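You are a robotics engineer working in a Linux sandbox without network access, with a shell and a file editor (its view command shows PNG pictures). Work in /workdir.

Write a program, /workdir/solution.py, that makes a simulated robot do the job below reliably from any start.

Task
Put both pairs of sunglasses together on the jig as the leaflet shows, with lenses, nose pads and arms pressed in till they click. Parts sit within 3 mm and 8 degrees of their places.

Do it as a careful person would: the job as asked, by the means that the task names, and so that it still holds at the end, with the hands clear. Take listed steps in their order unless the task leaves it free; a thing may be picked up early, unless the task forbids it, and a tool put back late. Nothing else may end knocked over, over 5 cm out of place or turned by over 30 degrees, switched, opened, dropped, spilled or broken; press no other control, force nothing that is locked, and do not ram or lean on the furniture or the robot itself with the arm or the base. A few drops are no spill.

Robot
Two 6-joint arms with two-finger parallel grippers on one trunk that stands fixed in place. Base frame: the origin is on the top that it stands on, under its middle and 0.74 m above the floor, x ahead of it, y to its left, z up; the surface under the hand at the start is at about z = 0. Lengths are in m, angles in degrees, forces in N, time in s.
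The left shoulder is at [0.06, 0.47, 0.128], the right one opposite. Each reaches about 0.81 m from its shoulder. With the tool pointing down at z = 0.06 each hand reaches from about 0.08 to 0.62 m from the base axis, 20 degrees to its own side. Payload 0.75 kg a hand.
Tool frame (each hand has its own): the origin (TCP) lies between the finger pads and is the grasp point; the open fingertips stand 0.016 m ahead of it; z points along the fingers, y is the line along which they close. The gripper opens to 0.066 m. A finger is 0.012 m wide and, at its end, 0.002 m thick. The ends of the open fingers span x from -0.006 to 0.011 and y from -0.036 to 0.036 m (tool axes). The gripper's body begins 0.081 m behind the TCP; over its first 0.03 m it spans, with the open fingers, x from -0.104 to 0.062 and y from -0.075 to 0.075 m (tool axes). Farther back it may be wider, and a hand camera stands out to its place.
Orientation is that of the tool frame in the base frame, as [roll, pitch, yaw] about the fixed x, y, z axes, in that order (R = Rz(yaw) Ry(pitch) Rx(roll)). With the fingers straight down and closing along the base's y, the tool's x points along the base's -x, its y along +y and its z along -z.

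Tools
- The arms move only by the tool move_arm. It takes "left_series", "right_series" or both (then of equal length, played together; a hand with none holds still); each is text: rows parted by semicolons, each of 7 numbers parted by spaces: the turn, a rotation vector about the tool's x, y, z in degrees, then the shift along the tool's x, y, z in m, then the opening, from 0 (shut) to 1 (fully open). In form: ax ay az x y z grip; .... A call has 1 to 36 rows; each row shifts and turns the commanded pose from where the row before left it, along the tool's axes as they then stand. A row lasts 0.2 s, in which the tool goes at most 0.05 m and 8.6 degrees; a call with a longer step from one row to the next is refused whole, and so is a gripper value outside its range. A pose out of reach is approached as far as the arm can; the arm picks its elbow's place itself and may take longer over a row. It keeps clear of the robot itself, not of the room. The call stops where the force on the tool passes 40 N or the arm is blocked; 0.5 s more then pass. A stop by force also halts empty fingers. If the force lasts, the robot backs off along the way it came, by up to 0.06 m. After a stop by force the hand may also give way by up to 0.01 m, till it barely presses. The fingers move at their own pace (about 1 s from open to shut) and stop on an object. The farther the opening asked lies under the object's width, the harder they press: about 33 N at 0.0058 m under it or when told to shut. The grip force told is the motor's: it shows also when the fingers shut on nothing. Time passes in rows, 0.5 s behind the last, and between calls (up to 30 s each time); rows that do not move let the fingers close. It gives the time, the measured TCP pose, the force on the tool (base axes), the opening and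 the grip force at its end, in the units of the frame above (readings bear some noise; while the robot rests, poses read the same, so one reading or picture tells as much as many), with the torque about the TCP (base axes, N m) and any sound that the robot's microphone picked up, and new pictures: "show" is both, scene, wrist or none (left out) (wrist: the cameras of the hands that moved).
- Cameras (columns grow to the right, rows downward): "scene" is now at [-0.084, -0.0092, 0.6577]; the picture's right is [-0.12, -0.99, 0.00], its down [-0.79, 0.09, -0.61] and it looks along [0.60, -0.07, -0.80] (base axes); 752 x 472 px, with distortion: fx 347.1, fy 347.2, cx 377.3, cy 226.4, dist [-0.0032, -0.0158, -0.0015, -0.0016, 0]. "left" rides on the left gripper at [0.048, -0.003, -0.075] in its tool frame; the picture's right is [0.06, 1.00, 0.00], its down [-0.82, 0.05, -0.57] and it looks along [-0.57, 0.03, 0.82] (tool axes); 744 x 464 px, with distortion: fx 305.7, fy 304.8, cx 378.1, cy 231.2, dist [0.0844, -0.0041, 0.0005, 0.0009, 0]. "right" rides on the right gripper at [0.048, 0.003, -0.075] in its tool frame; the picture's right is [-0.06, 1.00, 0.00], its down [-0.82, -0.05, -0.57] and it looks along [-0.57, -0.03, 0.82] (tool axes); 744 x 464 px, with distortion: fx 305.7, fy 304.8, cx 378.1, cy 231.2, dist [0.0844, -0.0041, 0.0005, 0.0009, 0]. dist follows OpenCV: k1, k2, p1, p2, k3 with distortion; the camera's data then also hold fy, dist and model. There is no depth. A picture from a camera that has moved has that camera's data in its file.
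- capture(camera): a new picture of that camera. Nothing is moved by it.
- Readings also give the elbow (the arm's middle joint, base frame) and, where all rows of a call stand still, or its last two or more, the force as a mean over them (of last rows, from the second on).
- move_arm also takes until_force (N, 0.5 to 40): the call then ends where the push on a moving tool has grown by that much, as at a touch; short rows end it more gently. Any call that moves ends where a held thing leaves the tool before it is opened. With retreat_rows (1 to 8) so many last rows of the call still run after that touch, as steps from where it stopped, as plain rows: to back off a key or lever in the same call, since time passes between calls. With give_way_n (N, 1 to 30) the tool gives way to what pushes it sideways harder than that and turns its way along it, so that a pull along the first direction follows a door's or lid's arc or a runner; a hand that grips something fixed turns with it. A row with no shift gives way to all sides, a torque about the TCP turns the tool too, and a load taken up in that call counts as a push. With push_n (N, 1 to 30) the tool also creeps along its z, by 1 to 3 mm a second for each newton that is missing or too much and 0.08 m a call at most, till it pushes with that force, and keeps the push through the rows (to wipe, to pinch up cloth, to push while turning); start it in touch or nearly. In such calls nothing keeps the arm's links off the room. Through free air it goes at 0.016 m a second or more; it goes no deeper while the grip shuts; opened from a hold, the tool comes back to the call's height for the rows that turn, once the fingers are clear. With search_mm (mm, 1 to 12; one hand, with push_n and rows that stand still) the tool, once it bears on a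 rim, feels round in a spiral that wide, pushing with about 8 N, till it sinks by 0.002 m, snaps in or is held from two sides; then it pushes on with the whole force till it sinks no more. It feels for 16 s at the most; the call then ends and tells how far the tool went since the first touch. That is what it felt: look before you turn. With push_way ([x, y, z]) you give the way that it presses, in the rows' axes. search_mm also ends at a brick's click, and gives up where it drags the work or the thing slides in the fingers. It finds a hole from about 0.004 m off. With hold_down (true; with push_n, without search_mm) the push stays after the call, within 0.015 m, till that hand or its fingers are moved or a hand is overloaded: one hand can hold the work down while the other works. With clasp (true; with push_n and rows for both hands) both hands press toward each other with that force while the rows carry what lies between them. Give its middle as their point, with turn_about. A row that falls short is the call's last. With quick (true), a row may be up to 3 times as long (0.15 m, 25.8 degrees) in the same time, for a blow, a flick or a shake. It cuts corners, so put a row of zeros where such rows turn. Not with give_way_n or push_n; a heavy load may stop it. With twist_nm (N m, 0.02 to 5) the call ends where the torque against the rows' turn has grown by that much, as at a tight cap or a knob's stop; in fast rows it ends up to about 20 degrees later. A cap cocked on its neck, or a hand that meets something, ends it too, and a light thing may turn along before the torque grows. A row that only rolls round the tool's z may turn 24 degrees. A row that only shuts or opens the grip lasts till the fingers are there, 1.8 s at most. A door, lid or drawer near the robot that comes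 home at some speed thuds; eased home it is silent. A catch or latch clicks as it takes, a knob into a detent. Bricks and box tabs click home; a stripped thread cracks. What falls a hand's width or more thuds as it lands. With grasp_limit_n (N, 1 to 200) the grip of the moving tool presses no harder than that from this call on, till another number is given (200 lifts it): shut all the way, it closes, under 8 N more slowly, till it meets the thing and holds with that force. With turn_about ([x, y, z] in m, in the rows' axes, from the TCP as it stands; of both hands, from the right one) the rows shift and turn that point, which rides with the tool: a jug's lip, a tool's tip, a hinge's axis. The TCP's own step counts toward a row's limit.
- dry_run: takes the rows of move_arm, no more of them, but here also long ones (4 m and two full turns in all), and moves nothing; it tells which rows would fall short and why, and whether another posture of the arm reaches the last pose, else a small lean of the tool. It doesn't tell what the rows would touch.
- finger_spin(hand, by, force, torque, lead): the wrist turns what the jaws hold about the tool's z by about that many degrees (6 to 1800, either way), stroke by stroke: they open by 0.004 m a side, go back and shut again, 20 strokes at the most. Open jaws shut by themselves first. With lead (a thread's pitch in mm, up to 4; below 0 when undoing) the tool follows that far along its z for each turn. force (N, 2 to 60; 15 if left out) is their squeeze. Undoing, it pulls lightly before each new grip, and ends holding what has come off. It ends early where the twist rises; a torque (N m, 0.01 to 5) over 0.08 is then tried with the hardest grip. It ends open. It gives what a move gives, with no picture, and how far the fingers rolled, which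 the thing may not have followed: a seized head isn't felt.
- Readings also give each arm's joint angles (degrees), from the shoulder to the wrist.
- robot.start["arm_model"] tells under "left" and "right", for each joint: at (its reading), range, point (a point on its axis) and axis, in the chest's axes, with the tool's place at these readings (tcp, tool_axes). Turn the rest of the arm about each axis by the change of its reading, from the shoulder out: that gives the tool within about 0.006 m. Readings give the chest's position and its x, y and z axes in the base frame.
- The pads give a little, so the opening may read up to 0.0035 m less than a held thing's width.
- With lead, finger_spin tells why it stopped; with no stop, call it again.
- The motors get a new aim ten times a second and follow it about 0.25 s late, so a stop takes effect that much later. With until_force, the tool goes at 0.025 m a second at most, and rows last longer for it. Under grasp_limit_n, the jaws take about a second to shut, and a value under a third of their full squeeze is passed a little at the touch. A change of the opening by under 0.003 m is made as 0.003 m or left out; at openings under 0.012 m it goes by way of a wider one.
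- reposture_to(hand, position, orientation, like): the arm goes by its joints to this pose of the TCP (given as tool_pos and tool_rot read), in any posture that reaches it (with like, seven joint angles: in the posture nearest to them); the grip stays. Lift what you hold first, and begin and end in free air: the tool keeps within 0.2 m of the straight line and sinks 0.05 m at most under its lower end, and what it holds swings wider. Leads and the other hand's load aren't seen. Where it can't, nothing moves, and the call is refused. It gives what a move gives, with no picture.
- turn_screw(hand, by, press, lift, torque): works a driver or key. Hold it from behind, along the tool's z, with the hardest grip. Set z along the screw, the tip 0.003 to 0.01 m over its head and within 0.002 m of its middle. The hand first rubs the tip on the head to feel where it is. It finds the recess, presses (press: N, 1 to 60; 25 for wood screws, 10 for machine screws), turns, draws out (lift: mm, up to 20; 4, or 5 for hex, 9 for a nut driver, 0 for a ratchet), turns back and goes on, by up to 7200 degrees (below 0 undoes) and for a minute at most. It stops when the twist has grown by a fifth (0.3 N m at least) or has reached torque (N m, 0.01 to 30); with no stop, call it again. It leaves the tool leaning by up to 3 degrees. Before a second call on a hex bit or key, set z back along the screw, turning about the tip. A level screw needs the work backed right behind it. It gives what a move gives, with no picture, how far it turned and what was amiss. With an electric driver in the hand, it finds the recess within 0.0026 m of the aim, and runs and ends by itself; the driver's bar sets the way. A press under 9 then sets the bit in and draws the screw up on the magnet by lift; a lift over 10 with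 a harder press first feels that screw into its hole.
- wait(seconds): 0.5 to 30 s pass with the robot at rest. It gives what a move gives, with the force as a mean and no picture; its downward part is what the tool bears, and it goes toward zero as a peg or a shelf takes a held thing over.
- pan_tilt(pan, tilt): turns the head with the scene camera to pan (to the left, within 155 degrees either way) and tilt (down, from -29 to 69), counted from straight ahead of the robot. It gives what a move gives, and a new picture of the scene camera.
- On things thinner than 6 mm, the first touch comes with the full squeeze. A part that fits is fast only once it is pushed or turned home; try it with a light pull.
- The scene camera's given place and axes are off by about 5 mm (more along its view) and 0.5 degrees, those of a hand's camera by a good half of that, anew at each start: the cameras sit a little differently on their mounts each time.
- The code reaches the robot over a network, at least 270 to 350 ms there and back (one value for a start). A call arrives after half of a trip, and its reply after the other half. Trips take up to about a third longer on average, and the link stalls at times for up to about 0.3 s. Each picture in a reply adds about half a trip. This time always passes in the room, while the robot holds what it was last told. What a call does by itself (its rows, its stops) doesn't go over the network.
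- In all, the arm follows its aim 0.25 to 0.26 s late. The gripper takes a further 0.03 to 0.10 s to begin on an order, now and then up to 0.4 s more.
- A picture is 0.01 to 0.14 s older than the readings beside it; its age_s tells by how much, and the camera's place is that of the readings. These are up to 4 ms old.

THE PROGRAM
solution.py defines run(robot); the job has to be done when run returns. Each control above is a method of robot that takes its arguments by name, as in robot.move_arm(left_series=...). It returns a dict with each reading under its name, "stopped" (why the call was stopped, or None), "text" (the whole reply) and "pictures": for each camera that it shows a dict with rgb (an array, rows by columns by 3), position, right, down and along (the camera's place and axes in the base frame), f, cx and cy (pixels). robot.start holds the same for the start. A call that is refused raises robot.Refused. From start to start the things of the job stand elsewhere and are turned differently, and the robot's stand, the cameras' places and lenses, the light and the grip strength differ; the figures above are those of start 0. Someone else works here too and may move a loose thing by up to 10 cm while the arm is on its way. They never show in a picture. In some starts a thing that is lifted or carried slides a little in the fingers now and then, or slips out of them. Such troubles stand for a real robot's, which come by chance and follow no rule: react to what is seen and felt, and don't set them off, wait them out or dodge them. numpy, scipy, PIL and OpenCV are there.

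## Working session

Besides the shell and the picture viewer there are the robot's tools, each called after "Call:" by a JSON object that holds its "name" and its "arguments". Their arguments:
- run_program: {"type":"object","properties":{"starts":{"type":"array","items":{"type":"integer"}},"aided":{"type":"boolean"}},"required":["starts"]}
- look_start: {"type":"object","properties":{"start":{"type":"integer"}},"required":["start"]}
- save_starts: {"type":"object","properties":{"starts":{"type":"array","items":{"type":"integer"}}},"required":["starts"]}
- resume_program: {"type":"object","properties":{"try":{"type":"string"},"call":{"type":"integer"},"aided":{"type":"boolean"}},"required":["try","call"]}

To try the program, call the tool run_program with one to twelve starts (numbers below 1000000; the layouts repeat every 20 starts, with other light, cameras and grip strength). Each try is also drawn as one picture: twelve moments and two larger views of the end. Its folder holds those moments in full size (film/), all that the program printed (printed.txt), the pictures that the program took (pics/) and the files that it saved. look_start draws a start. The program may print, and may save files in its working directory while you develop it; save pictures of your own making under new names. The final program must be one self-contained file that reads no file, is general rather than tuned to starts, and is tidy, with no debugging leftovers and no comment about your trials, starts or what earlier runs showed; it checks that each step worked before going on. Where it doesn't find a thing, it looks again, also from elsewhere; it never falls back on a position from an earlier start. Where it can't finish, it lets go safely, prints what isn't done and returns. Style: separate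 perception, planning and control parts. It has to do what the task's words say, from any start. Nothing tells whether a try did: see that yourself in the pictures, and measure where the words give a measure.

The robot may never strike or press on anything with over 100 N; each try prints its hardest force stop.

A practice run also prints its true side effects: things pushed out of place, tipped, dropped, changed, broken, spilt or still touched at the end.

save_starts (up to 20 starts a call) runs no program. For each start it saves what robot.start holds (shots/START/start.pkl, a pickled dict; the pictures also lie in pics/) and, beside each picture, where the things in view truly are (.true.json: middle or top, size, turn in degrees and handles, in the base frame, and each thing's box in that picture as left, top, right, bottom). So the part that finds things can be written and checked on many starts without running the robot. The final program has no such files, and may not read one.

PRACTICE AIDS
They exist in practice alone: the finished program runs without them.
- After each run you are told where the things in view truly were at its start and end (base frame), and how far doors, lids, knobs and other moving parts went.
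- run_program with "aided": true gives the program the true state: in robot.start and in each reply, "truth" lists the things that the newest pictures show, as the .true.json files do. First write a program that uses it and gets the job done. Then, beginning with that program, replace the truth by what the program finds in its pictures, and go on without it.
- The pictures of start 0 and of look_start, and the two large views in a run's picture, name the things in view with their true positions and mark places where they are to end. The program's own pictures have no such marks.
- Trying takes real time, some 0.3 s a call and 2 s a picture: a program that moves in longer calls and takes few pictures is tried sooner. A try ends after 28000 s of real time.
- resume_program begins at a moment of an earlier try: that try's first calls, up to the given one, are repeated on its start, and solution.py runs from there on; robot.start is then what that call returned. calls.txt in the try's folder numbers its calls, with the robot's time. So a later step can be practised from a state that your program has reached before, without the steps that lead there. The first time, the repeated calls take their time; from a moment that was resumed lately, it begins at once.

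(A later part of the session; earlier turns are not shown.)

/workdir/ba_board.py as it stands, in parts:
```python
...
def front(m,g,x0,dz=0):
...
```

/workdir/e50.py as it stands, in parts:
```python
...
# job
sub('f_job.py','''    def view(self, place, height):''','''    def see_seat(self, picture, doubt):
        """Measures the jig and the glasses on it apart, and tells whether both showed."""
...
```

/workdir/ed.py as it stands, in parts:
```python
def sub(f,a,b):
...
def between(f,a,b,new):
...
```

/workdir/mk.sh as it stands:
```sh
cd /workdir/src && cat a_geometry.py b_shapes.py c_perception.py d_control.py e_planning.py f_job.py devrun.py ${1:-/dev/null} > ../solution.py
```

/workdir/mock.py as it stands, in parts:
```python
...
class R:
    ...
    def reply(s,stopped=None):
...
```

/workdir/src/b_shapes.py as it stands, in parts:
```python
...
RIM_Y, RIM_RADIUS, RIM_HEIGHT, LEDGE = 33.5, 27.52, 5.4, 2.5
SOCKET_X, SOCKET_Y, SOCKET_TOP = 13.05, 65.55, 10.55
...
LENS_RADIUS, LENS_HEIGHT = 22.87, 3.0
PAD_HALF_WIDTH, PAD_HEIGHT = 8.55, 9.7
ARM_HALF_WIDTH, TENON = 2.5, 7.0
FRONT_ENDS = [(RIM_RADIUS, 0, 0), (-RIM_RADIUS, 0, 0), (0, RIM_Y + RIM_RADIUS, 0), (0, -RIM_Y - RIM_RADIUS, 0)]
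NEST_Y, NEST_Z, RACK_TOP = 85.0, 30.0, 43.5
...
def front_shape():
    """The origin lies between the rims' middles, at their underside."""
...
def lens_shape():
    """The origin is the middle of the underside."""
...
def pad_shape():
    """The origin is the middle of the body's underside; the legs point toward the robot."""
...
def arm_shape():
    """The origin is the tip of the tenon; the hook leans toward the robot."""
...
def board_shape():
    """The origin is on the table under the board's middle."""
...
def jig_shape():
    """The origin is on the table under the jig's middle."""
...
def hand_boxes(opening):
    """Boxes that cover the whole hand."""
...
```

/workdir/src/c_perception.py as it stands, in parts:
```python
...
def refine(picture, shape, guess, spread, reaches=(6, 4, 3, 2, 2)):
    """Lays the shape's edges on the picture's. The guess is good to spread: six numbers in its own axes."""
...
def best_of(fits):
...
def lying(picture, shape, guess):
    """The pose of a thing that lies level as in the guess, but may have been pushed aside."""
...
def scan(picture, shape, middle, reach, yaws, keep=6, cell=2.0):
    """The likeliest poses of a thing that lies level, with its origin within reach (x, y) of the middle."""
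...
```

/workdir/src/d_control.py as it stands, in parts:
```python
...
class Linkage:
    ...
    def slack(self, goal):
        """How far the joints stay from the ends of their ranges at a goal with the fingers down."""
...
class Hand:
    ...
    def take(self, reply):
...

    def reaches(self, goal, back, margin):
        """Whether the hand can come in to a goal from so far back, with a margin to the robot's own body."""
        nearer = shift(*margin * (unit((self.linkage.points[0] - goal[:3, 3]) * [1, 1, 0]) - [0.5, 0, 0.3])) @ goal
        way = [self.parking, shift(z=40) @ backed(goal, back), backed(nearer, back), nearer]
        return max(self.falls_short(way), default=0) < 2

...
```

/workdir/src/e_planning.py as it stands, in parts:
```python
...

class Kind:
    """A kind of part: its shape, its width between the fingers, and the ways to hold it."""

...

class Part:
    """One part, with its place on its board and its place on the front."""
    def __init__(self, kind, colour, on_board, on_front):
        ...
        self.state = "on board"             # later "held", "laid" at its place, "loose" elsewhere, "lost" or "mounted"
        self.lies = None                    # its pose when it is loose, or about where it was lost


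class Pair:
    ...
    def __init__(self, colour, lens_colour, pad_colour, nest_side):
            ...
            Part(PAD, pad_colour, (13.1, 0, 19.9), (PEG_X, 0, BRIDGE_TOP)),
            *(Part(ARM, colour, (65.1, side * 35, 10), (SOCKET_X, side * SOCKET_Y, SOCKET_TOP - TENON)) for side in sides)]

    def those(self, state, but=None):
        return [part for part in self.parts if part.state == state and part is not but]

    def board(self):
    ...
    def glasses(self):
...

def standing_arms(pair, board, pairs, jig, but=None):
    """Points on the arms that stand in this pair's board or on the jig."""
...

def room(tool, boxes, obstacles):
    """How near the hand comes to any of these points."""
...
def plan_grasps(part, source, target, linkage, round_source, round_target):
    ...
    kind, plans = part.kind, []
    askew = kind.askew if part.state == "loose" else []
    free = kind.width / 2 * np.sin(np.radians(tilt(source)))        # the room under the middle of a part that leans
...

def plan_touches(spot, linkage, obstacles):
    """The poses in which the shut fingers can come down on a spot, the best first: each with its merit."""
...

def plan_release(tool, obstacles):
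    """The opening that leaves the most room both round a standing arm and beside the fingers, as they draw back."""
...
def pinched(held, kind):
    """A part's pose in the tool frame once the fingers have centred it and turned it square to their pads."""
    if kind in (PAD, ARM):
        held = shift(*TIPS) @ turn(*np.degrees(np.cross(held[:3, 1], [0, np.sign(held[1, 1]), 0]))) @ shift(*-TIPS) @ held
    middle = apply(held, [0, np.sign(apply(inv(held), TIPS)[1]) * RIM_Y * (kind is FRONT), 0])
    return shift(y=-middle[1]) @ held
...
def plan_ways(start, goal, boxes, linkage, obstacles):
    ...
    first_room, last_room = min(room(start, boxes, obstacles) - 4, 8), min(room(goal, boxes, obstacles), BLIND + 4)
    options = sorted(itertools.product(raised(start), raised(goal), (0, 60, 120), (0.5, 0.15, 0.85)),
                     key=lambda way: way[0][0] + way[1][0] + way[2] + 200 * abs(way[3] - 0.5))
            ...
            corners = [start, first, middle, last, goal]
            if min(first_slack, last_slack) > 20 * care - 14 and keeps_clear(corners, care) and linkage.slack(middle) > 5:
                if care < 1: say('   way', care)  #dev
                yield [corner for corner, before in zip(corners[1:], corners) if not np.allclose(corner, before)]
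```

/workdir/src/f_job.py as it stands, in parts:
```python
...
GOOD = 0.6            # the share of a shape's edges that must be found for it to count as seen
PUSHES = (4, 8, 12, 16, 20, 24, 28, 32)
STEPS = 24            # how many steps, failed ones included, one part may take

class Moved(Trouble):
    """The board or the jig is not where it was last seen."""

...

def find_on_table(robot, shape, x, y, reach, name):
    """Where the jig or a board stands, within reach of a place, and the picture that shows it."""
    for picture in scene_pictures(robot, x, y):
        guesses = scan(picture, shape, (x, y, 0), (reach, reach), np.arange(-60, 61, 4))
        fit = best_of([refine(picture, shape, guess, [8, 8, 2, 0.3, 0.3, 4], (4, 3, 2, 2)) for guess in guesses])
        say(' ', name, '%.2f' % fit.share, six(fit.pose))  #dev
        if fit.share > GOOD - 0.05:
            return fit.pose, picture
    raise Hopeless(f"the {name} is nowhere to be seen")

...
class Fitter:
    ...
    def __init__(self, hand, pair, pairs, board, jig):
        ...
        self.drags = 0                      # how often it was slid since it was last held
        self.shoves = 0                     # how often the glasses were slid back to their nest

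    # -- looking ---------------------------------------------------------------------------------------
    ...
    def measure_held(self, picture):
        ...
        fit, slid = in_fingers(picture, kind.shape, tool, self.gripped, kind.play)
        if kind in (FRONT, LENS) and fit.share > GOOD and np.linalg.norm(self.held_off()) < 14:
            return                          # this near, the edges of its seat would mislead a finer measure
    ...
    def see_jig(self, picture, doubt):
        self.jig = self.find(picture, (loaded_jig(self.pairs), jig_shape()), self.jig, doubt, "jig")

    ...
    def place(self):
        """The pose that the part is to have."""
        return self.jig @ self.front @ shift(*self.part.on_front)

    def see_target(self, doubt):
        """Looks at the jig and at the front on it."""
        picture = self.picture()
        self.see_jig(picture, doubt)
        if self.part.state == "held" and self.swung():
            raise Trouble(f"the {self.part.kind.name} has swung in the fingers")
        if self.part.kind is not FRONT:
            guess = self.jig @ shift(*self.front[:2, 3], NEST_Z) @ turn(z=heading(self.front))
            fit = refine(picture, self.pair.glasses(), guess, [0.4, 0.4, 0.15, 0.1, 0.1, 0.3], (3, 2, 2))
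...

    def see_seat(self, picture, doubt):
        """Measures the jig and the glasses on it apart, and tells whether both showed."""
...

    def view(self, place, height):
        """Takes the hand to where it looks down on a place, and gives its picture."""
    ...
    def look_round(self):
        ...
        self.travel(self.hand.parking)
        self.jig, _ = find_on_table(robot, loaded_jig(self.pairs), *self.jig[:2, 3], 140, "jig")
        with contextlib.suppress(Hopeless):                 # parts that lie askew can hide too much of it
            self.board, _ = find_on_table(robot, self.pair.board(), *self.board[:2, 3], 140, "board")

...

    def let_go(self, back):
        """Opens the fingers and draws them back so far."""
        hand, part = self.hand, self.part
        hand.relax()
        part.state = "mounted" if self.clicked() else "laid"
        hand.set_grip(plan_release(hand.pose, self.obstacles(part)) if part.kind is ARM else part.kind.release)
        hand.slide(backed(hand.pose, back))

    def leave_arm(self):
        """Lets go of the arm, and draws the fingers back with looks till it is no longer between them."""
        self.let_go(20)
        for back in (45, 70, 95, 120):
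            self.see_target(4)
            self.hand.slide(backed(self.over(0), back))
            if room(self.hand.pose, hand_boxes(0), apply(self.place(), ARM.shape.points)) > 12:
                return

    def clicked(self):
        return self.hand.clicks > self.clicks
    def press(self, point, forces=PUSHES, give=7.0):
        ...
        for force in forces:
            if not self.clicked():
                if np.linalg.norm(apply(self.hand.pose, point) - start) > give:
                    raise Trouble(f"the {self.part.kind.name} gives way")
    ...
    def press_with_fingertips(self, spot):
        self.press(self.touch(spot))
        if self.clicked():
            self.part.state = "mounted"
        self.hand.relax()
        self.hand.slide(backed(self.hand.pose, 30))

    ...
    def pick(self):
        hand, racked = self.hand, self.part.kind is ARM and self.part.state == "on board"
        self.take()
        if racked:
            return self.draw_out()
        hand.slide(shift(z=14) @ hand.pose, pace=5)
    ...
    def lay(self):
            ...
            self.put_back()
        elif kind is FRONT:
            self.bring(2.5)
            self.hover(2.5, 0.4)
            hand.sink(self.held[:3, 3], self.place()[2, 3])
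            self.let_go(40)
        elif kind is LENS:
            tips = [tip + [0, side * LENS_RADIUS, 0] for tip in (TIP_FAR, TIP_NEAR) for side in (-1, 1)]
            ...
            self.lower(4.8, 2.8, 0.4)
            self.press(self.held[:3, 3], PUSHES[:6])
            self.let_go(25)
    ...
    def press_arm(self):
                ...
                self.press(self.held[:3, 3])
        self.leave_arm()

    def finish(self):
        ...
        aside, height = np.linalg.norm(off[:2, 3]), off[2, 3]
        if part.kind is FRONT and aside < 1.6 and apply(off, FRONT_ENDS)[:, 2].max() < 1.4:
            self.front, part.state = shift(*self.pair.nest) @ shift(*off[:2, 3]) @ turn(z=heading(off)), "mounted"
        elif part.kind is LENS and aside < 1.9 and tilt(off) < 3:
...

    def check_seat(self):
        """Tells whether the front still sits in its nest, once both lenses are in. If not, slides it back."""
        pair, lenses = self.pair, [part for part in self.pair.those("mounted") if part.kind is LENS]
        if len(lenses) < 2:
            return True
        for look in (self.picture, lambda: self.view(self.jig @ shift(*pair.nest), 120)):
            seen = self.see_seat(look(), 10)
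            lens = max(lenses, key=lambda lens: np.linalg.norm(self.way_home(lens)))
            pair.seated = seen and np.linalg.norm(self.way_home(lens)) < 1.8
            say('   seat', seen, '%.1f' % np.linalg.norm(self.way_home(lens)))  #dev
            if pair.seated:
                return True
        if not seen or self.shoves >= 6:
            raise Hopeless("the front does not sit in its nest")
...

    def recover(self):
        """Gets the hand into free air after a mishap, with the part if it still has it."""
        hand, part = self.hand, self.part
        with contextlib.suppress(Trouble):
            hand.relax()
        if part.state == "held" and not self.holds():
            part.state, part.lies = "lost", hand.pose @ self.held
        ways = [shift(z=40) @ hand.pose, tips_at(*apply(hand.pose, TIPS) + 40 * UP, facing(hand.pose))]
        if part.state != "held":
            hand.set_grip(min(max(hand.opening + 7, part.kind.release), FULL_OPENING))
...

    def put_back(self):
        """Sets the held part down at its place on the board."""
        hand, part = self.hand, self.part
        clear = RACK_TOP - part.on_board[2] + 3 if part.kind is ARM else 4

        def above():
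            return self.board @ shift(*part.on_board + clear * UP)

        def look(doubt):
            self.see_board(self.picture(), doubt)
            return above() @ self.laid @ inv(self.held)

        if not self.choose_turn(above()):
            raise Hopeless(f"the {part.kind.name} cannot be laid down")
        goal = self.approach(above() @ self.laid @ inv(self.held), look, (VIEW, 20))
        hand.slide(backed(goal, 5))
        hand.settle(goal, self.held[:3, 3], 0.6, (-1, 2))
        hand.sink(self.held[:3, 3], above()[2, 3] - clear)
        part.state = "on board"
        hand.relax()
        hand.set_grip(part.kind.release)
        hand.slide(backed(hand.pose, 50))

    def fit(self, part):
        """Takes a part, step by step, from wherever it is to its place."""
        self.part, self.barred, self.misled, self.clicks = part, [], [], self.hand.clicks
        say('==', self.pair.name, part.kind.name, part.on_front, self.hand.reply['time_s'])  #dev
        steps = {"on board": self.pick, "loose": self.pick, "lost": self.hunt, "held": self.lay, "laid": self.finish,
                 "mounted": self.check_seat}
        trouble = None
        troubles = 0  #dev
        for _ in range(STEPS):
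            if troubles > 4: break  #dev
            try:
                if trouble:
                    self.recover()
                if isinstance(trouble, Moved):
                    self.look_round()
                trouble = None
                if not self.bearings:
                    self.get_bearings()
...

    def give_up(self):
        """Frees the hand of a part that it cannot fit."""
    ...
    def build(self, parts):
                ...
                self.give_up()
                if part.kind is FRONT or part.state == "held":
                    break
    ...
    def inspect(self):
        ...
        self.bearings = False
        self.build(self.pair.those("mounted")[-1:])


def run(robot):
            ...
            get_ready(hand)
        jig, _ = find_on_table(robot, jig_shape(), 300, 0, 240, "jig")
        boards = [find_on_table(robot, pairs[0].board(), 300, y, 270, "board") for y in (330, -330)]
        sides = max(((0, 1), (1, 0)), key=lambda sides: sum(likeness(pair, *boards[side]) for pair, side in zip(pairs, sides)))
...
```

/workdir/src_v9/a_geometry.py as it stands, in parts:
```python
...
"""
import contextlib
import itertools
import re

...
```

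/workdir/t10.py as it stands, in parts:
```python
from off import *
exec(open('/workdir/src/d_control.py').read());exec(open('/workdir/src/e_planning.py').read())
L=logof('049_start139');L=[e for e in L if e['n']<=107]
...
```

```bash
cd /workdir; cat > e52.py <<'E'
from ed import *
sub('a_geometry.py','import contextlib\n','import contextlib\nimport dataclasses\n')
# ---- planning
between('e_planning.py','class Kind:','class Part:','''@dataclasses.dataclass(eq=False)
class Kind:
    """A kind of part: its shape, and the ways to hold it."""

    name: str
    shape: Shape
    width: float            # between the fingers
    opening: int            # how far they open to take it
    release: int            # and at least to leave it
    play: tuple             # how far it may move, in its own axes, as it is gripped
    grasps: list
    askew: tuple = ()       # more grasps, for when it lies askew
    turns: range = range(1)
    gripped_at: float = 0   # how far to one side of its origin it is gripped
    flat: bool = False      # whether the fingers turn it square
    standing: tuple = ()    # the places of the arms that stand up from it


FRONT = Kind("front", front_shape(), 2 * RIM_RADIUS, 65, 62, (2, 2, 1, 2, 1, 2), gripped_at=RIM_Y,
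             grasps=[tips_at(0, -side * RIM_Y, -5, side * yaw, pitch) for yaws in ((90, 70, 110, 60), (-55, -46))
                     for pitch in (-5, 5, 15, 25) for yaw in yaws for side in (-1, 1)])
LENS = Kind("lens", lens_shape(), 2 * LENS_RADIUS, 55, 53, (1, 1, 0.5, 2, 2, 0.1), turns=range(-120, 121, 15),
            grasps=[tips_at(0, 0, -5, 0, pitch) for pitch in (-7, -12, 0)],
            askew=tuple(tips_at(0, 0, 0, 0, pitch) for pitch in (10, -22, 20, -32, 31, 42)))
PAD = Kind("nose pad", pad_shape(), 2 * PAD_HALF_WIDTH, 36, 24, (1, 0.5, 0.3, 0.5, 2, 0.5), flat=True,
           grasps=[tips_at(0, 0, 4.5, 0, pitch) for pitch in (16, 20, 24)])
ARM = Kind("arm", arm_shape(), 2 * ARM_HALF_WIDTH, 36, 18, (0.25, 0.5, 0.3, 0.4, 1.2, 0.3), flat=True, standing=((0, 0, 0),),
           grasps=[tips_at(0, 0, height, 0, pitch) for height, pitch in ((43, 39), (43, 47), (58, 29))])


''')
sub('e_planning.py','''        self.lies = None                    # its pose when it is loose, or about where it was lost
''','''        self.lies = None                    # its pose when it is loose, or about where it was lost
        self.joined = False                 # whether it has come to count as a piece of the front
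''')
sub('e_planning.py','''    def those(self, state, but=None):
        return [part for part in self.parts if part.state == state and part is not but]
''','''        self.front = self.parts[0]

    def those(self, state, but=None):
        return [part for part in self.parts if part.state == state and part is not but and not part.joined]

    def join(self):
        """Makes one part of the front and all that is mounted on it, to be held by an arm if it has one."""
        arms = tuple(part.on_front for part in self.parts if part.kind is ARM and part.state == "mounted")
        kind = dataclasses.replace(FRONT, shape=self.glasses())
        if arms:
            kind = dataclasses.replace(ARM, name=kind.name, shape=kind.shape, play=kind.play, gripped_at=SOCKET_Y, standing=arms,
                                       grasps=[shift(*arm) @ grasp for grasp in ARM.grasps for arm in arms])
        for part in self.those("mounted", self.front):
            part.joined = True
        self.front.kind = kind
''')
sub('e_planning.py',''' for side in sides)]

        self.front''',''' for side in sides)]
        self.front''')
between('e_planning.py','def standing_arms(','def room(','''def arms_of(part, where):
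    """Points on the arms that stand up from a part with this pose."""
    return [apply(where @ shift(*place), ARM.shape.points[::4]) for place in part.kind.standing]


def standing_arms(pair, board, pairs, jig, but=None):
    """Points on the arms that stand in this pair's board, on the jig or loose."""
    things = [(part, board @ shift(*part.on_board)) for part in pair.those("on board", but)]
    things += [(part, part.lies) for part in pair.those("loose", but)]
    things += [(part, jig @ shift(*other.nest + part.on_front))
               for other in pairs for state in ("laid", "mounted") for part in other.those(state, but)]
    return np.vstack([points for thing in things for points in arms_of(*thing)] + [1e4 * UP])


''')
sub('e_planning.py','''    askew = kind.askew if part.state == "loose" else []''','''    askew = list(kind.askew) if part.state == "loose" else []''')
between('e_planning.py','def plan_touches(','def plan_release(','')
sub('e_planning.py','''    if kind in (PAD, ARM):
        held =''','''    if kind.flat:
        held =''')
sub('e_planning.py','''* RIM_Y * (kind is FRONT), 0])''','''* kind.gripped_at, 0])''')
sub('e_planning.py','''            if min(first_slack, last_slack) > 20 * care - 14 and keeps_clear(corners, care) and linkage.slack(middle) > 5:
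''','''            roomy = first_slack > min(20 * care - 14, start_slack - 1) and last_slack > 20 * care - 14
            if roomy and keeps_clear(corners, care) and linkage.slack(middle) > 5:
''')
sub('e_planning.py','''    options = sorted(itertools.product(raised(start)''','''    start_slack = linkage.slack(start)
    options = sorted(itertools.product(raised(start)''')
# ---- control
sub('d_control.py','''    def reaches(self, goal, back, margin):
        """Whether the hand can come in to a goal from so far back, with a margin to the robot's own body."""
        nearer = shift(*margin * (unit((self.linkage.points[0] - goal[:3, 3]) * [1, 1, 0]) - [0.5, 0, 0.3])) @ goal
''','''    def homeward(self, tool):
        """The level direction from a pose to the shoulder."""
        return unit((self.linkage.points[0] - tool[:3, 3]) * [1, 1, 0])

    def reaches(self, goal, back, margin):
        """Whether the hand can come in to a goal from so far back, with a margin to the robot's own body."""
        nearer = shift(*margin * (self.homeward(goal) - [0.5, 0, 0.3])) @ goal
''')
# ---- job
F='f_job.py'
sub(F,'PUSHES = (4, 8, 12, 16, 20, 24, 28, 32)\n','PUSHES = range(4, 45, 4)\nHARDEST = 30.0        # no push is made harder once the force reads this much\n')
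sub(F,'''def find_on_table(robot, shape, x, y, reach, name):
    """Where the jig or a board stands, within reach of a place, and the picture that shows it."""
    for picture in scene_pictures(robot, x, y):
        guesses = scan(picture, shape, (x, y, 0), (reach, reach), np.arange(-60, 61, 4))
        fit = best_of([refine(picture, shape, guess, [8, 8, 2, 0.3, 0.3, 4], (4, 3, 2, 2)) for guess in guesses])
        say(' ', name, '%.2f' % fit.share, six(fit.pose))  #dev
        if fit.share > GOOD - 0.05:
            return fit.pose, picture
''','''def find_on_table(robot, shapes, x, y, reach, name):
    """Where the jig or a board stands, within reach of a place, and the picture that shows it in one of these shapes."""
    for picture in scene_pictures(robot, x, y):
        for shape in shapes:
            guesses = scan(picture, shape, (x, y, 0), (reach, reach), np.arange(-60, 61, 4))
            fit = best_of([refine(picture, shape, guess, [8, 8, 2, 0.3, 0.3, 4], (4, 3, 2, 2)) for guess in guesses])
            say(' ', name, '%.2f' % fit.share, six(fit.pose))  #dev
            if fit.share > GOOD - 0.05:
                return fit.pose, picture
''')
sub(F,'find_on_table(robot, loaded_jig(self.pairs), *self.jig','find_on_table(robot, (loaded_jig(self.pairs), bare_jig(self.pairs)), *self.jig')
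sub(F,'find_on_table(robot, self.pair.board(), *self.board','find_on_table(robot, (self.pair.board(), board_shape()), *self.board')
sub(F,'find_on_table(robot, jig_shape(), 300','find_on_table(robot, [jig_shape()], 300')
sub(F,'find_on_table(robot, pairs[0].board(), 300','find_on_table(robot, [pairs[0].board()], 300')
sub(F,'(loaded_jig(self.pairs), jig_shape()), self.jig, doubt','(loaded_jig(self.pairs), bare_jig(self.pairs)), self.jig, doubt')
sub(F,'''        self.shoves = 0                     # how often the glasses were slid back to their nest
''','''        self.returning = False              # whether it is on its way back to the board
''')
sub(F,'''        if kind in (FRONT, LENS) and fit.share''','''        if kind not in (PAD, ARM) and fit.share''')
sub(F,'''        """The pose that the part is to have."""
        return self.jig @ self.front @ shift(*self.part.on_front)
''','''        """The pose that the part is to have."""
        return self.board @ shift(*self.part.on_board) if self.returning else self.jig @ self.front @ shift(*self.part.on_front)
''')
sub(F,'''        """Looks at the jig and at the front on it."""
        picture = self.picture()
        self.see_jig(picture, doubt)
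''','''        """Looks at where the part is to go: as a rule, at the jig and at the front on it."""
        picture = self.picture()
        if self.returning:
            self.see_board(picture, doubt)
            return picture
        self.see_jig(picture, doubt)
''')
sub(F,'''        if self.part.kind is not FRONT:
            guess''','''        if self.part is not self.pair.front:
            guess''')
between(F,'    def see_seat(','    def view(','''    def seems_seated(self, picture):
        """Measures the jig and the glasses on it apart, and tells whether both rims show on their seats."""
        self.jig = self.find(picture, [bare_jig(self.pairs)], self.jig, 10, "jig")
        nest = self.jig @ shift(*self.pair.nest)
        fit, rims = lying(picture, self.pair.glasses(), nest), np.outer((-1, 1), (0, RIM_Y, 0))
        note('seat', picture, self.pair.glasses(), fit, nest, self.hand)  #dev
        say('   seat %.1f' % np.linalg.norm((apply(inv(nest) @ fit.pose, rims) - rims)[:, :2], axis=1).max())  #dev
        return fit.share > GOOD and np.linalg.norm((apply(inv(nest) @ fit.pose, rims) - rims)[:, :2], axis=1).max() < 1.8

''')
between(F,'    def let_go(self, back):','    def clicked(self):','''    def let_go(self, back):
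        """Opens the fingers and draws them back so far, and on with looks while an arm stands between them."""
        hand, part = self.hand, self.part
        hand.relax()
        part.state = "mounted" if self.clicked() else "laid"
        left = inv(self.place()) @ hand.pose
        hand.set_grip(plan_release(hand.pose, self.obstacles(part)) if part.kind.standing else part.kind.release)
        hand.slide(backed(hand.pose, back))
        for back in range(back + 25, 150, 25):
            if all(room(hand.pose, hand_boxes(0), arm) > 12 for arm in arms_of(part, self.place())):
                return
            self.see_target(4)
            hand.slide(backed(self.place() @ left, back))

''')
sub(F,'''        left = inv(self.place()) @ hand.pose
''','''        left = shift(z=self.held_off()[2]) @ self.laid @ inv(self.held)
''')
sub(F,'''            if not self.clicked():
                if np.linalg.norm(apply(self.hand.pose, point) - start) > give:''','''            if not self.clicked() and np.linalg.norm(self.hand.force) < HARDEST:
                if np.linalg.norm(apply(self.hand.pose, point) - start) > give:''')
sub(F,'''        self.press(self.touch(spot))
        if self.clicked():
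            self.part.state = "mounted"
        self.hand.relax()
''','''        self.press(self.touch(spot))
        self.hand.relax()
        if self.clicked():
            self.part.state = "mounted"
''')
sub(F,'''        hand, racked = self.hand, self.part.kind is ARM and self.part.state == "on board"
        self.take()
        if racked:
''','''        hand, part = self.hand, self.part
        self.take()
        if part.kind is ARM and distance(part.lies, self.board @ shift(*part.on_board)) < RACK_TOP - part.on_board[2]:
''')
sub(F,'''        elif kind is FRONT:
            self.bring(2.5)
            self.hover(2.5, 0.4)
            hand.sink(self.held[:3, 3], self.place()[2, 3])
            self.let_go(40)
''','''        elif self.part is self.pair.front:
            self.set_down(2.5)
            self.let_go(20 if kind.standing else 40)
''')
sub(F,'''    def let_go(self, back):''','''    def set_down(self, clear):
        self.bring(clear)
        self.hover(clear, 0.4)
        self.hand.sink(self.held[:3, 3], self.place()[2, 3])

    def let_go(self, back):''')
sub(F,'PUSHES[:6])','PUSHES[:8])')
sub(F,'''        self.leave_arm()
''','''        self.let_go(20)
''')
sub(F,'''        if part.kind is FRONT and aside < 1.6 and apply(off, FRONT_ENDS)[:, 2].max() < 1.4:
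''','''        if part is self.pair.front and aside < 1.6 and apply(off, FRONT_ENDS)[:, 2].max() < 1.4:
            self.pair.seated = True
''')
between(F,'    def check_seat(self):','    def recover(self):','''    def check_seat(self):
        """Looks whether the front still sits in its nest. If it does not seem to, it is the part in work again."""
        pair = self.pair
        with contextlib.suppress(Moved):
            pair.seated = self.seems_seated(self.picture())
        pair.seated = pair.seated or self.seems_seated(self.view(self.jig @ shift(*pair.nest), 120))
        if not pair.seated:
            say('reseat')  #dev
            pair.join()
            self.start_on(pair.front)
            self.front, pair.front.state = shift(*pair.nest), "laid"

''')
sub(F,'''        ways = [shift(z=40) @ hand.pose, tips_at(*apply(hand.pose, TIPS) + 40 * UP, facing(hand.pose))]
''','''        ways = [shift(z=40) @ hand.pose, tips_at(*apply(hand.pose, TIPS) + 40 * UP, facing(hand.pose)),
                shift(*30 * (UP + hand.homeward(hand.pose))) @ hand.pose]
''')
between(F,'    def put_back(self):','    def give_up(self):','''    def put_back(self):
        """Sets the held part down at its place on the board."""
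        part, self.returning = self.part, True
        try:
            if not self.choose_turn(self.place()):
                raise Hopeless(f"the {part.kind.name} cannot be laid down")
            if part.kind is ARM:
                rim = RACK_TOP - part.on_board[2]
                self.bring(rim + 1.2)
                self.lower(rim, rim - 4.5, 0.5)
            else:
                self.set_down(4)
            height = self.held_off()[2]
            self.let_go(20)
        finally:
            if part.state != "held":
                part.state, part.lies = "loose", self.place() @ shift(z=height)
            self.returning = False

    def start_on(self, part):
        self.part, self.barred, self.misled, self.clicks = part, [], [], self.hand.clicks
        self.pair.seated = False

    def fit(self, part):
        """Takes a part, step by step, from wherever it is to its place, and sees that the front has stayed in its nest."""
        self.start_on(part)
        say('==', self.pair.name, part.kind.name, part.on_front, self.hand.reply['time_s'])  #dev
        steps = {"on board": self.pick, "loose": self.pick, "lost": self.hunt, "held": self.lay, "laid": self.finish,
                 "mounted": self.check_seat}
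        trouble = None
        troubles = 0  #dev
        for _ in range(STEPS):
            if troubles > 4: break  #dev
            try:
                if trouble:
                    self.recover()
                if isinstance(trouble, Moved):
                    self.look_round()
                trouble = None
                if not self.bearings:
                    self.get_bearings()
                steps[self.part.state]()
                if self.pair.seated:
                    return say('   ->', self.part.state, self.hand.reply['time_s'])  #dev
                    return
                if self.part.state != "mounted": say('   ->', self.part.state, self.hand.reply['time_s'])  #dev
            except Trouble as mishap:
                say(f"{self.pair.name} {part.kind.name}: {mishap}")  #dev
                troubles += 1  #dev
                trouble = mishap
        raise Hopeless(f"the {self.part.kind.name} could not be fitted")

''')
sub(F,'''            with contextlib.suppress(Trouble):
                self.recover()

    def build''','''            with contextlib.suppress(Trouble):
                self.recover()
        raise Hopeless(f"the {self.hand.side} hand cannot be got out of the way")

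    def build''')
sub(F,'''                if part.kind is FRONT or part.state == "held":''','''                if self.part is self.pair.front or part.state == "held":''')
sub(F,'''        self.build(self.pair.those("mounted")[-1:])
''','''        if self.pair.seated:
            self.build([self.pair.front])
''')
E
PYTHONPATH=/workdir python e52.py; grep -n "FRONT\b" src/f_job.py src/e_planning.py
```

```text
src/f_job.py:144:            spread = [2, 2, 0.2, 0.2, 0.2, 2] if part.kind in (FRONT, LENS) else [0.3, 0.3, 0.1, 0.3, 0.25, 1]
src/e_planning.py:33:FRONT = Kind("front", front_shape(), 2 * RIM_RADIUS, 65, 62, (2, 2, 1, 2, 1, 2), gripped_at=RIM_Y,
src/e_planning.py:65:            Part(FRONT, colour, (-55, 0, 20), (0, 0, 0)),
src/e_planning.py:77:        kind = dataclasses.replace(FRONT, shape=self.glasses())
```

```bash
cd /workdir; cat > e53.py <<'E'
from ed import *
sub('f_job.py','''                part.state, part.lies = "loose", self.place() @ shift(z=height)
''','''                part.state, part.lies = "on board" if height < 3 else "loose", self.place() @ shift(z=height)
''')
E
PYTHONPATH=/workdir python e53.py; cat > src/exp.py <<'E'

_check,_let,_hover,_lay=Fitter.check_seat,Fitter.let_go,Fitter.hover,Fitter.lay
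def _rng(s): return np.random.default_rng(int(abs(s.hand.robot.start['left_tool_pos'][0]*1e4)+s.hand.reply['time_s']))
def _way(s):
    r=_rng(s);a=r.uniform(0,6.28);return r.uniform(3,5)*np.array([np.cos(a),np.sin(a),0]),r.uniform(-2,2)
def hover(s,clear,across,x=0.0):
    _hover(s,clear,across,x)
    if s.part is s.pair.front and getattr(s,'did',0)==1:
        w,yaw=_way(s);s.did=2;say('PERTURB',w,yaw)
        s.hand.settle(s.place()@shift(*w)@shift(z=clear+1)@turn(z=yaw)@inv(s.held),s.held[:3,3],0.7,(0,2))
def check(s):
    if s.pair.name=='tortoiseshell' and s.part.kind is PAD and not hasattr(s,'did'):
        s.did=1;s.pair.join();s.start_on(s.pair.front);s.part.state,s.part.lies='loose',s.jig@s.front;s.front=shift(*s.pair.nest)
    else: _check(s)
def let(s,back):
    if s.pair.name=='coral' and s.part.kind is ARM and s.clicked():
        w,yaw=_way(s);say('PERTURB',w);h=s.hand;h.relax();p=h.pose
        h.slide(shift(z=5)@p,pace=2);h.slide(shift(*w)@shift(z=5)@p,pace=2);h.settle(shift(*w)@shift(z=4)@p,s.held[:3,3],0.7,(-1,1));h.sink(s.held[:3,3],apply(p,s.held[:3,3])[2]+2)
    _let(s,back)
def lay(s):
    if s.pair.name=='tortoiseshell' and s.part in s.pair.parts[2:5] and not hasattr(s.part,'did'):
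        s.part.did=1;say('PUTBACK');s.put_back()
    else: _lay(s)
Fitter.check_seat,Fitter.let_go,Fitter.hover,Fitter.lay=check,let,hover,lay
E
sh mk.sh; python mock.py 3 | tail -3; python mock.py 5 0.08 1 | tail -3; python mock.py 7 0.05 2 | tail -3; python mock.py 8 0.05 3 | tail -3;  sh mk.sh exp.py; python mock.py 3 | tail -3; grep -c "" /tmp/mock/dev.txt; grep "^[A-Za-z=]" /tmp/mock/dev.txt | cut -c1-60 | tail -22
```

```text
Both pairs are put together.
calls 433 time 833
Both pairs are put together.
calls 543 time 1006
Both pairs are put together.
calls 446 time 845
The coral pair: the lens cannot be reached.
Not done: a coral lens is not fitted.
calls 438 time 813
Both pairs are put together.
calls 562 time 1068
420
mount left [ 48.    0.  -75.  -26.5 -28.7  90.5] [1.0]
mount right [ 48.    0.  -75.  -26.5 -28.7  90.5] [1.0]
== tortoiseshell front [0. 0. 0.] 4.3
== tortoiseshell lens [  0.  -33.5   2.5] 67.6
== tortoiseshell lens [ 0.  33.5  2.5] 134.0
PUTBACK
== tortoiseshell nose pad [11.   0.   4.9] 253.3
PUTBACK
PERTURB [ 3.7  -1.16  0.  ] 1.6327237684314175
== tortoiseshell arm [ 13.05 -65.55   3.55] 405.0
PUTBACK
== tortoiseshell arm [13.05 65.55  3.55] 541.9
== coral front [0. 0. 0.] 10.0
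== coral lens [ 0.  33.5  2.5] 673.7
== coral lens [  0.  -33.5   2.5] 747.6
== coral nose pad [11.   0.   4.9] 819.5
== coral arm [13.05 65.55  3.55] 875.1
PERTURB [1.98 2.57 0.  ]
== coral arm [ 13.05 -65.55   3.55] 967.0
PERTURB [ 3.16 -2.76  0.  ]
== tortoiseshell front [0. 0. 0.] 611.7
```

Call:
{"name": "run_program", "arguments": {"starts": [141,146,148,152,155], "aided": true}}

```text
start 141: the program ran to its end; ended at 2079 s after 1042 calls; force stops 0; side effects: none; picture: runs/051_start141/film.png
truly, at the start (base frame, m): tortoiseshell sunglasses front middle [0.191, 0.323, 0.026], turned -90.0 degrees; coral sunglasses front middle [0.206, -0.249, 0.026], turned -102.0 degrees; green lens middle [0.253, 0.374, 0.023], turned -90.0 degrees; green lens middle [0.254, 0.274, 0.023], turned -90.0 degrees; orange nose pad middle [0.253, 0.324, 0.025], turned -90.0 degrees; tortoiseshell sunglasses arm middle [0.298, 0.359, 0.08], turned -90.0 degrees; tortoiseshell sunglasses arm middle [0.298, 0.289, 0.08], turned -90.0 degrees; blue lens middle [0.278, -0.213, 0.023], turned -102.0 degrees; blue lens middle [0.257, -0.311, 0.023], turned -102.0 degrees; white nose pad middle [0.267, -0.262, 0.025], turned -102.0 degrees; coral sunglasses arm middle [0.318, -0.237, 0.08], turned -102.0 degrees; coral sunglasses arm middle [0.303, -0.306, 0.08], turned -102.0 degrees; tortoiseshell parts board middle [0.246, 0.324, 0.022], turned -90.0 degrees; coral parts board middle [0.26, -0.26, 0.022], turned -102.0 degrees; camera middle [0.66, -0.42, 0.044], turned -75.0 degrees; sunglasses jig middle [0.35, 0.05, 0.018], turned -90.0 degrees
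truly, at the end (base frame, m): tortoiseshell sunglasses front middle [0.35, 0.135, 0.036], turned -89.0 degrees; coral sunglasses front middle [0.348, -0.035, 0.037], turned -94.0 degrees; green lens middle [0.349, 0.168, 0.034], turned 79.0 degrees; green lens middle [0.351, 0.101, 0.034], turned 90.0 degrees; orange nose pad middle [0.355, 0.135, 0.041], turned -89.0 degrees; tortoiseshell sunglasses arm middle [0.35, 0.2, 0.103], turned -88.0 degrees; tortoiseshell sunglasses arm middle [0.353, 0.069, 0.103], turned -89.0 degrees; blue lens middle [0.351, -0.001, 0.035], turned 74.0 degrees; blue lens middle [0.346, -0.068, 0.037], turned 128.0 degrees; white nose pad middle [0.354, -0.035, 0.043], turned -94.0 degrees; coral sunglasses arm middle [0.353, 0.032, 0.103], turned -93.0 degrees; coral sunglasses arm middle [0.302, -0.307, 0.08], turned -103.0 degrees; tortoiseshell parts board middle [0.243, 0.326, 0.022], turned -89.0 degrees; coral parts board middle [0.259, -0.262, 0.022], turned -103.0 degrees
The coral pair: the front could not be fitted.
The tortoiseshell pair: the front could not be fitted.
Not done: a tortoiseshell front is not fitted; a coral front is not fitted; a coral arm is not fitted; the tortoiseshell pair was not seen to sit in its nest; the coral pair was not seen to sit in its nest.

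start 146: the program ran to its end; ended at 2654 s after 1307 calls; force stops 0; side effects: none; picture: runs/051_start146/film.png
truly, at the start (base frame, m): tortoiseshell sunglasses front middle [0.31, 0.257, 0.026], turned -98.0 degrees; coral sunglasses front middle [0.321, -0.46, 0.026], turned -66.0 degrees; green lens middle [0.38, 0.297, 0.023], turned -98.0 degrees; green lens middle [0.365, 0.198, 0.023], turned -98.0 degrees; orange nose pad middle [0.372, 0.248, 0.025], turned -98.0 degrees; tortoiseshell sunglasses arm middle [0.421, 0.276, 0.08], turned -98.0 degrees; tortoiseshell sunglasses arm middle [0.411, 0.206, 0.08], turned -98.0 degrees; blue lens middle [0.358, -0.389, 0.023], turned -66.0 degrees; blue lens middle [0.399, -0.48, 0.023], turned -66.0 degrees; white nose pad middle [0.378, -0.434, 0.025], turned -66.0 degrees; coral sunglasses arm middle [0.405, -0.384, 0.08], turned -66.0 degrees; coral sunglasses arm middle [0.433, -0.448, 0.08], turned -66.0 degrees; sunglasses jig middle [0.35, -0.1, 0.018], turned -90.0 degrees; tortoiseshell parts board middle [0.365, 0.249, 0.022], turned -98.0 degrees; leaflet middle [0.635, 0.019, 0.133], turned -84.0 degrees; coral parts board middle [0.371, -0.438, 0.022], turned -66.0 degrees
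truly, at the end (base frame, m): tortoiseshell sunglasses front middle [0.35, -0.014, 0.036], turned -91.0 degrees; coral sunglasses front middle [0.319, -0.464, 0.026], turned -68.0 degrees; green lens middle [0.35, 0.019, 0.034], turned 46.0 degrees; green lens middle [0.349, -0.048, 0.034], turned 102.0 degrees; orange nose pad middle [0.355, -0.014, 0.041], turned -91.0 degrees; tortoiseshell sunglasses arm middle [0.352, 0.051, 0.103], turned -90.0 degrees; tortoiseshell sunglasses arm middle [0.35, -0.08, 0.103], turned -91.0 degrees; blue lens middle [0.306, -0.433, 0.024], turned 100.0 degrees; blue lens middle [0.332, -0.495, 0.024], turned 155.0 degrees; white nose pad middle [0.324, -0.462, 0.031], turned -68.0 degrees; coral sunglasses arm middle [0.295, -0.403, 0.093], turned -66.0 degrees; coral sunglasses arm middle [0.433, -0.448, 0.08], turned -66.0 degrees; coral parts board middle [0.371, -0.438, 0.022], turned -66.0 degrees; tortoiseshell parts board middle [0.365, 0.249, 0.022], turned -99.0 degrees; sunglasses jig middle [0.35, -0.1, 0.018], turned -90.0 degrees; succulent middle [0.65, 0.4, 0.053], turned -75.0 degrees
The coral pair: the front could not be fitted.
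Not done: a coral front is not fitted; a coral arm is not fitted; the coral pair was not seen to sit in its nest.

start 148: the program ran to its end; ended at 2484 s after 1214 calls; force stops 0; side effects: none; picture: runs/051_start148/film.png
truly, at the start (base frame, m): tortoiseshell sunglasses front middle [0.34, 0.211, 0.026], turned -52.0 degrees; coral sunglasses front middle [0.208, -0.409, 0.026], turned -97.0 degrees; green lens middle [0.359, 0.289, 0.023], turned -52.0 degrees; green lens middle [0.421, 0.211, 0.023], turned -52.0 degrees; orange nose pad middle [0.39, 0.25, 0.025], turned -52.0 degrees; tortoiseshell sunglasses arm middle [0.403, 0.305, 0.08], turned -52.0 degrees; tortoiseshell sunglasses arm middle [0.446, 0.249, 0.08], turned -52.0 degrees; blue lens middle [0.276, -0.367, 0.023], turned -97.0 degrees; blue lens middle [0.264, -0.466, 0.023], turned -97.0 degrees; white nose pad middle [0.27, -0.417, 0.025], turned -97.0 degrees; coral sunglasses arm middle [0.318, -0.387, 0.08], turned -97.0 degrees; coral sunglasses arm middle [0.31, -0.457, 0.08], turned -97.0 degrees; sunglasses jig middle [0.35, -0.1, 0.018], turned -90.0 degrees; tortoiseshell parts board middle [0.384, 0.245, 0.022], turned -52.0 degrees; leaflet middle [0.543, -0.132, 0.133], turned -91.0 degrees; coral parts board middle [0.262, -0.416, 0.022], turned -97.0 degrees
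truly, at the end (base frame, m): tortoiseshell sunglasses front middle [0.35, -0.016, 0.036], turned -90.0 degrees; coral sunglasses front middle [0.35, -0.184, 0.036], turned -90.0 degrees; green lens middle [0.35, 0.018, 0.034], turned 59.0 degrees; green lens middle [0.35, -0.049, 0.034], turned 105.0 degrees; orange nose pad middle [0.356, -0.016, 0.041], turned -90.0 degrees; tortoiseshell sunglasses arm middle [0.352, 0.05, 0.103], turned -90.0 degrees; tortoiseshell sunglasses arm middle [0.351, -0.082, 0.103], turned -90.0 degrees; blue lens middle [0.35, -0.151, 0.034], turned 78.0 degrees; blue lens middle [0.351, -0.218, 0.034], turned 133.0 degrees; white nose pad middle [0.356, -0.184, 0.041], turned -90.0 degrees; coral sunglasses arm middle [0.351, -0.119, 0.103], turned -90.0 degrees; coral sunglasses arm middle [0.352, -0.25, 0.103], turned -88.0 degrees; coral parts board middle [0.26, -0.418, 0.022], turned -98.0 degrees; tortoiseshell parts board middle [0.382, 0.246, 0.022], turned -51.0 degrees; sunglasses jig middle [0.35, -0.1, 0.018], turned -90.0 degrees; succulent middle [0.65, 0.4, 0.053], turned -75.0 degrees
Both pairs are put together.

start 152: the program ran to its end; ended at 2289 s after 1210 calls; force stops 0; side effects: none; picture: runs/051_start152/film.png
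truly, at the start (base frame, m): tortoiseshell sunglasses front middle [0.199, 0.218, 0.026], turned -67.0 degrees; coral sunglasses front middle [0.23, -0.448, 0.026], turned -65.0 degrees; green lens middle [0.238, 0.289, 0.023], turned -67.0 degrees; green lens middle [0.277, 0.197, 0.023], turned -67.0 degrees; orange nose pad middle [0.257, 0.243, 0.025], turned -67.0 degrees; tortoiseshell sunglasses arm middle [0.284, 0.292, 0.08], turned -67.0 degrees; tortoiseshell sunglasses arm middle [0.312, 0.228, 0.08], turned -67.0 degrees; blue lens middle [0.266, -0.376, 0.023], turned -65.0 degrees; blue lens middle [0.308, -0.467, 0.023], turned -65.0 degrees; white nose pad middle [0.286, -0.422, 0.025], turned -65.0 degrees; coral sunglasses arm middle [0.312, -0.371, 0.08], turned -65.0 degrees; coral sunglasses arm middle [0.342, -0.435, 0.08], turned -65.0 degrees; sunglasses jig middle [0.25, -0.1, 0.018], turned -90.0 degrees; tortoiseshell parts board middle [0.25, 0.24, 0.022], turned -67.0 degrees; leaflet middle [0.548, -0.035, 0.133], turned -88.0 degrees; succulent middle [0.55, 0.4, 0.053], turned -75.0 degrees
truly, at the end (base frame, m): tortoiseshell sunglasses front middle [0.25, -0.014, 0.036], turned -90.0 degrees; coral sunglasses front middle [0.247, -0.185, 0.037], turned -93.0 degrees; green lens middle [0.25, 0.02, 0.034], turned 88.0 degrees; green lens middle [0.25, -0.047, 0.034], turned 102.0 degrees; orange nose pad middle [0.255, -0.014, 0.041], turned -91.0 degrees; tortoiseshell sunglasses arm middle [0.252, 0.051, 0.103], turned -89.0 degrees; tortoiseshell sunglasses arm middle [0.251, -0.079, 0.103], turned -91.0 degrees; blue lens middle [0.249, -0.152, 0.035], turned 74.0 degrees; blue lens middle [0.246, -0.219, 0.037],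 turned 130.0 degrees; white nose pad middle [0.253, -0.185, 0.043], turned -93.0 degrees; coral sunglasses arm middle [0.25, -0.118, 0.104], turned -93.0 degrees; coral sunglasses arm middle [0.341, -0.439, 0.079], turned -66.0 degrees; coral parts board middle [0.279, -0.429, 0.022], turned -66.0 degrees; tortoiseshell parts board middle [0.25, 0.241, 0.022], turned -66.0 degrees; succulent middle [0.55, 0.4, 0.053], turned -75.0 degrees; camera middle [0.56, -0.57, 0.044], turned -75.0 degrees
The coral pair: the front could not be fitted.
The tortoiseshell pair: the front could not be fitted.
Not done: a tortoiseshell front is not fitted; a coral front is not fitted; a coral arm is not fitted; the tortoiseshell pair was not seen to sit in its nest; the coral pair was not seen to sit in its nest.

start 155: the program ran to its end; ended at 1761 s after 927 calls; force stops 0; side effects: none; picture: runs/051_start155/film.png
truly, at the start (base frame, m): tortoiseshell sunglasses front middle [0.145, 0.253, 0.026], turned -80.0 degrees; coral sunglasses front middle [0.202, -0.369, 0.026], turned -78.0 degrees; green lens middle [0.198, 0.314, 0.023], turned -80.0 degrees; green lens middle [0.216, 0.215, 0.023], turned -80.0 degrees; orange nose pad middle [0.206, 0.264, 0.025], turned -80.0 degrees; tortoiseshell sunglasses arm middle [0.244, 0.307, 0.08], turned -80.0 degrees; tortoiseshell sunglasses arm middle [0.256, 0.238, 0.08], turned -80.0 degrees; blue lens middle [0.252, -0.306, 0.023], turned -78.0 degrees; blue lens middle [0.274, -0.404, 0.023], turned -78.0 degrees; white nose pad middle [0.262, -0.355, 0.025], turned -78.0 degrees; coral sunglasses arm middle [0.299, -0.311, 0.08], turned -78.0 degrees; coral sunglasses arm middle [0.314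, -0.38, 0.08], turned -78.0 degrees; sunglasses jig middle [0.3, -0.05, 0.018], turned -90.0 degrees; succulent middle [0.6, 0.45, 0.053], turned -75.0 degrees; leaflet middle [0.588, 0.009, 0.133], turned -91.0 degrees; tortoiseshell parts board middle [0.199, 0.263, 0.022], turned -80.0 degrees
truly, at the end (base frame, m): tortoiseshell sunglasses front middle [0.3, 0.034, 0.036], turned -89.0 degrees; coral sunglasses front middle [0.302, -0.139, 0.038], turned -90.0 degrees; green lens middle [0.3, 0.068, 0.034], turned 80.0 degrees; green lens middle [0.301, 0.001, 0.034], turned 103.0 degrees; orange nose pad middle [0.306, 0.034, 0.041], turned -89.0 degrees; tortoiseshell sunglasses arm middle [0.301, 0.1, 0.103], turned -90.0 degrees; tortoiseshell sunglasses arm middle [0.163, 0.226, 0.013], turned -69.0 degrees; blue lens middle [0.302, -0.105, 0.037], turned 77.0 degrees; blue lens middle [0.302, -0.172, 0.037], turned 101.0 degrees; white nose pad middle [0.307, -0.139, 0.043], turned -91.0 degrees; coral sunglasses arm middle [0.304, -0.073, 0.106], turned -89.0 degrees; coral sunglasses arm middle [0.312, -0.377, 0.079], turned -77.0 degrees; coral parts board middle [0.253, -0.355, 0.022], turned -77.0 degrees; tortoiseshell parts board middle [0.198, 0.265, 0.022], turned -79.0 degrees; succulent middle [0.6, 0.45, 0.053], turned -75.0 degrees; camera middle [0.61, -0.52, 0.044], turned -75.0 degrees
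The tortoiseshell pair: the arm is nowhere to be seen.
The coral pair: the front could not be fitted.
Not done: a tortoiseshell arm is not fitted; a coral front is not fitted; a coral arm is not fitted; the coral pair was not seen to sit in its nest.
```

```bash
cd /workdir; python rep.py 051 520 | sed 's/<PERTURB[^>]*>/<P>/g; s/the jig is not where it was/JIG/g' | cut -c1-400; grep -h "   seat" runs/051*/dev.txt | awk '{printf "%s ",$2}'
```

```text
runs/051_start141
   t-lens@108 S(1.4,24) <the lens has swung in the fingers> laid snap mounted
   t-lens@241 S(0.4,1) <PUTBACK> on laid snap mounted
   t-nose@429 <PUTBACK> on o(-0.1,0.8,1.3) snap loose <P> laid loose laid mounted
   t-arm@787 <PUTBACK> S(0.3,0) o(-0.8,0.9,27.3) loose o(-0.8,1.4,3.0) snap mounted
   t-arm@975 o(0.5,-0.8,8.2) o(-0.8,1.0,1.4) snap mounted
   c-arm@1591 o(-0.7,-1.1,1.1) snap <P> <reseat> laid loose <the front is not where it was> <astray> loose <the front is not where it was> <astray> loose <the front is not where it was> loose <the front is not where it was> <astray> loose <the front is not where it was>
   t-front@1131 <reseat> laid loose <the front is not where it was> loose <the front is not where it was> loose <the front is not where it was> loose <the front is not where it was> loose <the front is not where it was>
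runs/051_start146
   t-lens@105 S(1.4,25) <the lens has swung in the fingers> laid snap mounted
   t-lens@222 <PUTBACK> on S(0.0,1) laid snap mounted
   t-nose@483 <PUTBACK> on o(-0.9,0.3,3.7) o(-0.9,0.9,4.2) o(0.2,-0.3,1.4) snap loose <P> laid loose laid mounted
   t-arm@989 <PUTBACK> o(-0.6,0.2,27.7) loose o(-0.1,0.3,3.1) snap mounted
   c-arm@1829 o(0.4,-0.6,3.0) snap <P> <reseat> laid loose <the front is not where it was> loose laid loose S(1.8,2) laid loose <the front is not where it was> loose laid loose laid loose laid loose <astray> S(2.0,1)
runs/051_start148
   t-lens@126 S(1.6,27) <the lens has swung in the fingers> laid laid snap mounted
   t-lens@347 <PUTBACK> on laid snap mounted
   t-nose@562 <PUTBACK> on o(-0.2,0.3,1.2) snap loose <astray> <P> laid <the front is not at its place> <astray> loose laid loose laid loose laid mounted
   t-arm@1160 S(0.9,1) <PUTBACK> o(-0.1,-0.3,28.1) loose S(6.9,7) o(0.1,0.1,2.9) snap mounted
   t-arm@1378 o(-0.1,0.1,5.7) o(0.1,0.3,1.6) snap mounted
   c-arm@2056 o(-0.9,0.1,1.0) snap <P> <reseat> laid loose laid mounted
   c-arm@2299 o(0.0,-1.3,0.3) snap <P> mounted
   t-front@1542 <astray> mounted
runs/051_start152
   t-lens@217 <PUTBACK> on laid snap mounted
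   t-nose@394 <PUTBACK> on o(1.1,1.6,1.4) snap loose <P> laid mounted
   t-arm@646 S(2.8,4) <PUTBACK> S(3.3,4) o(0.1,1.2,28.1) loose S(2.7,5) o(-0.5,-0.4,6.7) o(-0.1,1.3,2.7) snap mounted
   c-arm@1405 o(-0.7,-0.9,1.6) snap <P> <reseat> laid loose <the front is not where it was> loose <the front is not where it was> loose laid loose laid loose laid loose laid loose <the front is not where it was> loose <the front is not where it was> loose
   t-front@1016 <reseat> laid <JIG> loose <the front is not where it was> loose <the front is not where it was> loose <the front is not where it was> loose <the front is not where it was>
runs/051_start155
   t-lens@215 <PUTBACK> on laid snap mounted
   t-nose@383 <PUTBACK> on o(0.1,0.7,1.7) snap loose <P> laid loose laid mounted
   t-arm@701 <PUTBACK> o(0.3,1.3,27.9) loose <the arm is not where it was>
   c-nose@1307 <astray> o(0.7,0.1,3.8) o(-0.4,-0.3,1.8) snap mounted
   c-arm@1419 o(-0.4,-0.2,3.0) snap <P> <reseat> laid loose <the front is not where it was> loose <the front is not where it was> loose <the front is not where it was> loose <the front is not where it was> loose <the front is not where it was>
   t-front@974 <reseat> laid mounted
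3.7 1.5 0.4 1.1 1.4 1.4 1.0 0.6 3.4 7.5 3.3 5.7 1.7 2.1 1.7 1.3 1.2 3.7 1.0 1.9 0.3 1.0 5.1 5.8 1.5 1.6 3.4 0.9 0.9 1.2 3.4 1.1 2.1 1.0 1.1 1.8 6.9 1.0 1.7 2.0 0.4 1.0 1.0 2.6 1.0 3.0 0.8 0.5 1.0 2.6 2.4 2.0 4.0 2.0 1.1 0.6 1.1 2.6 0.5 0.6 1.0 4.4 4.7 2.0 3.1 
```

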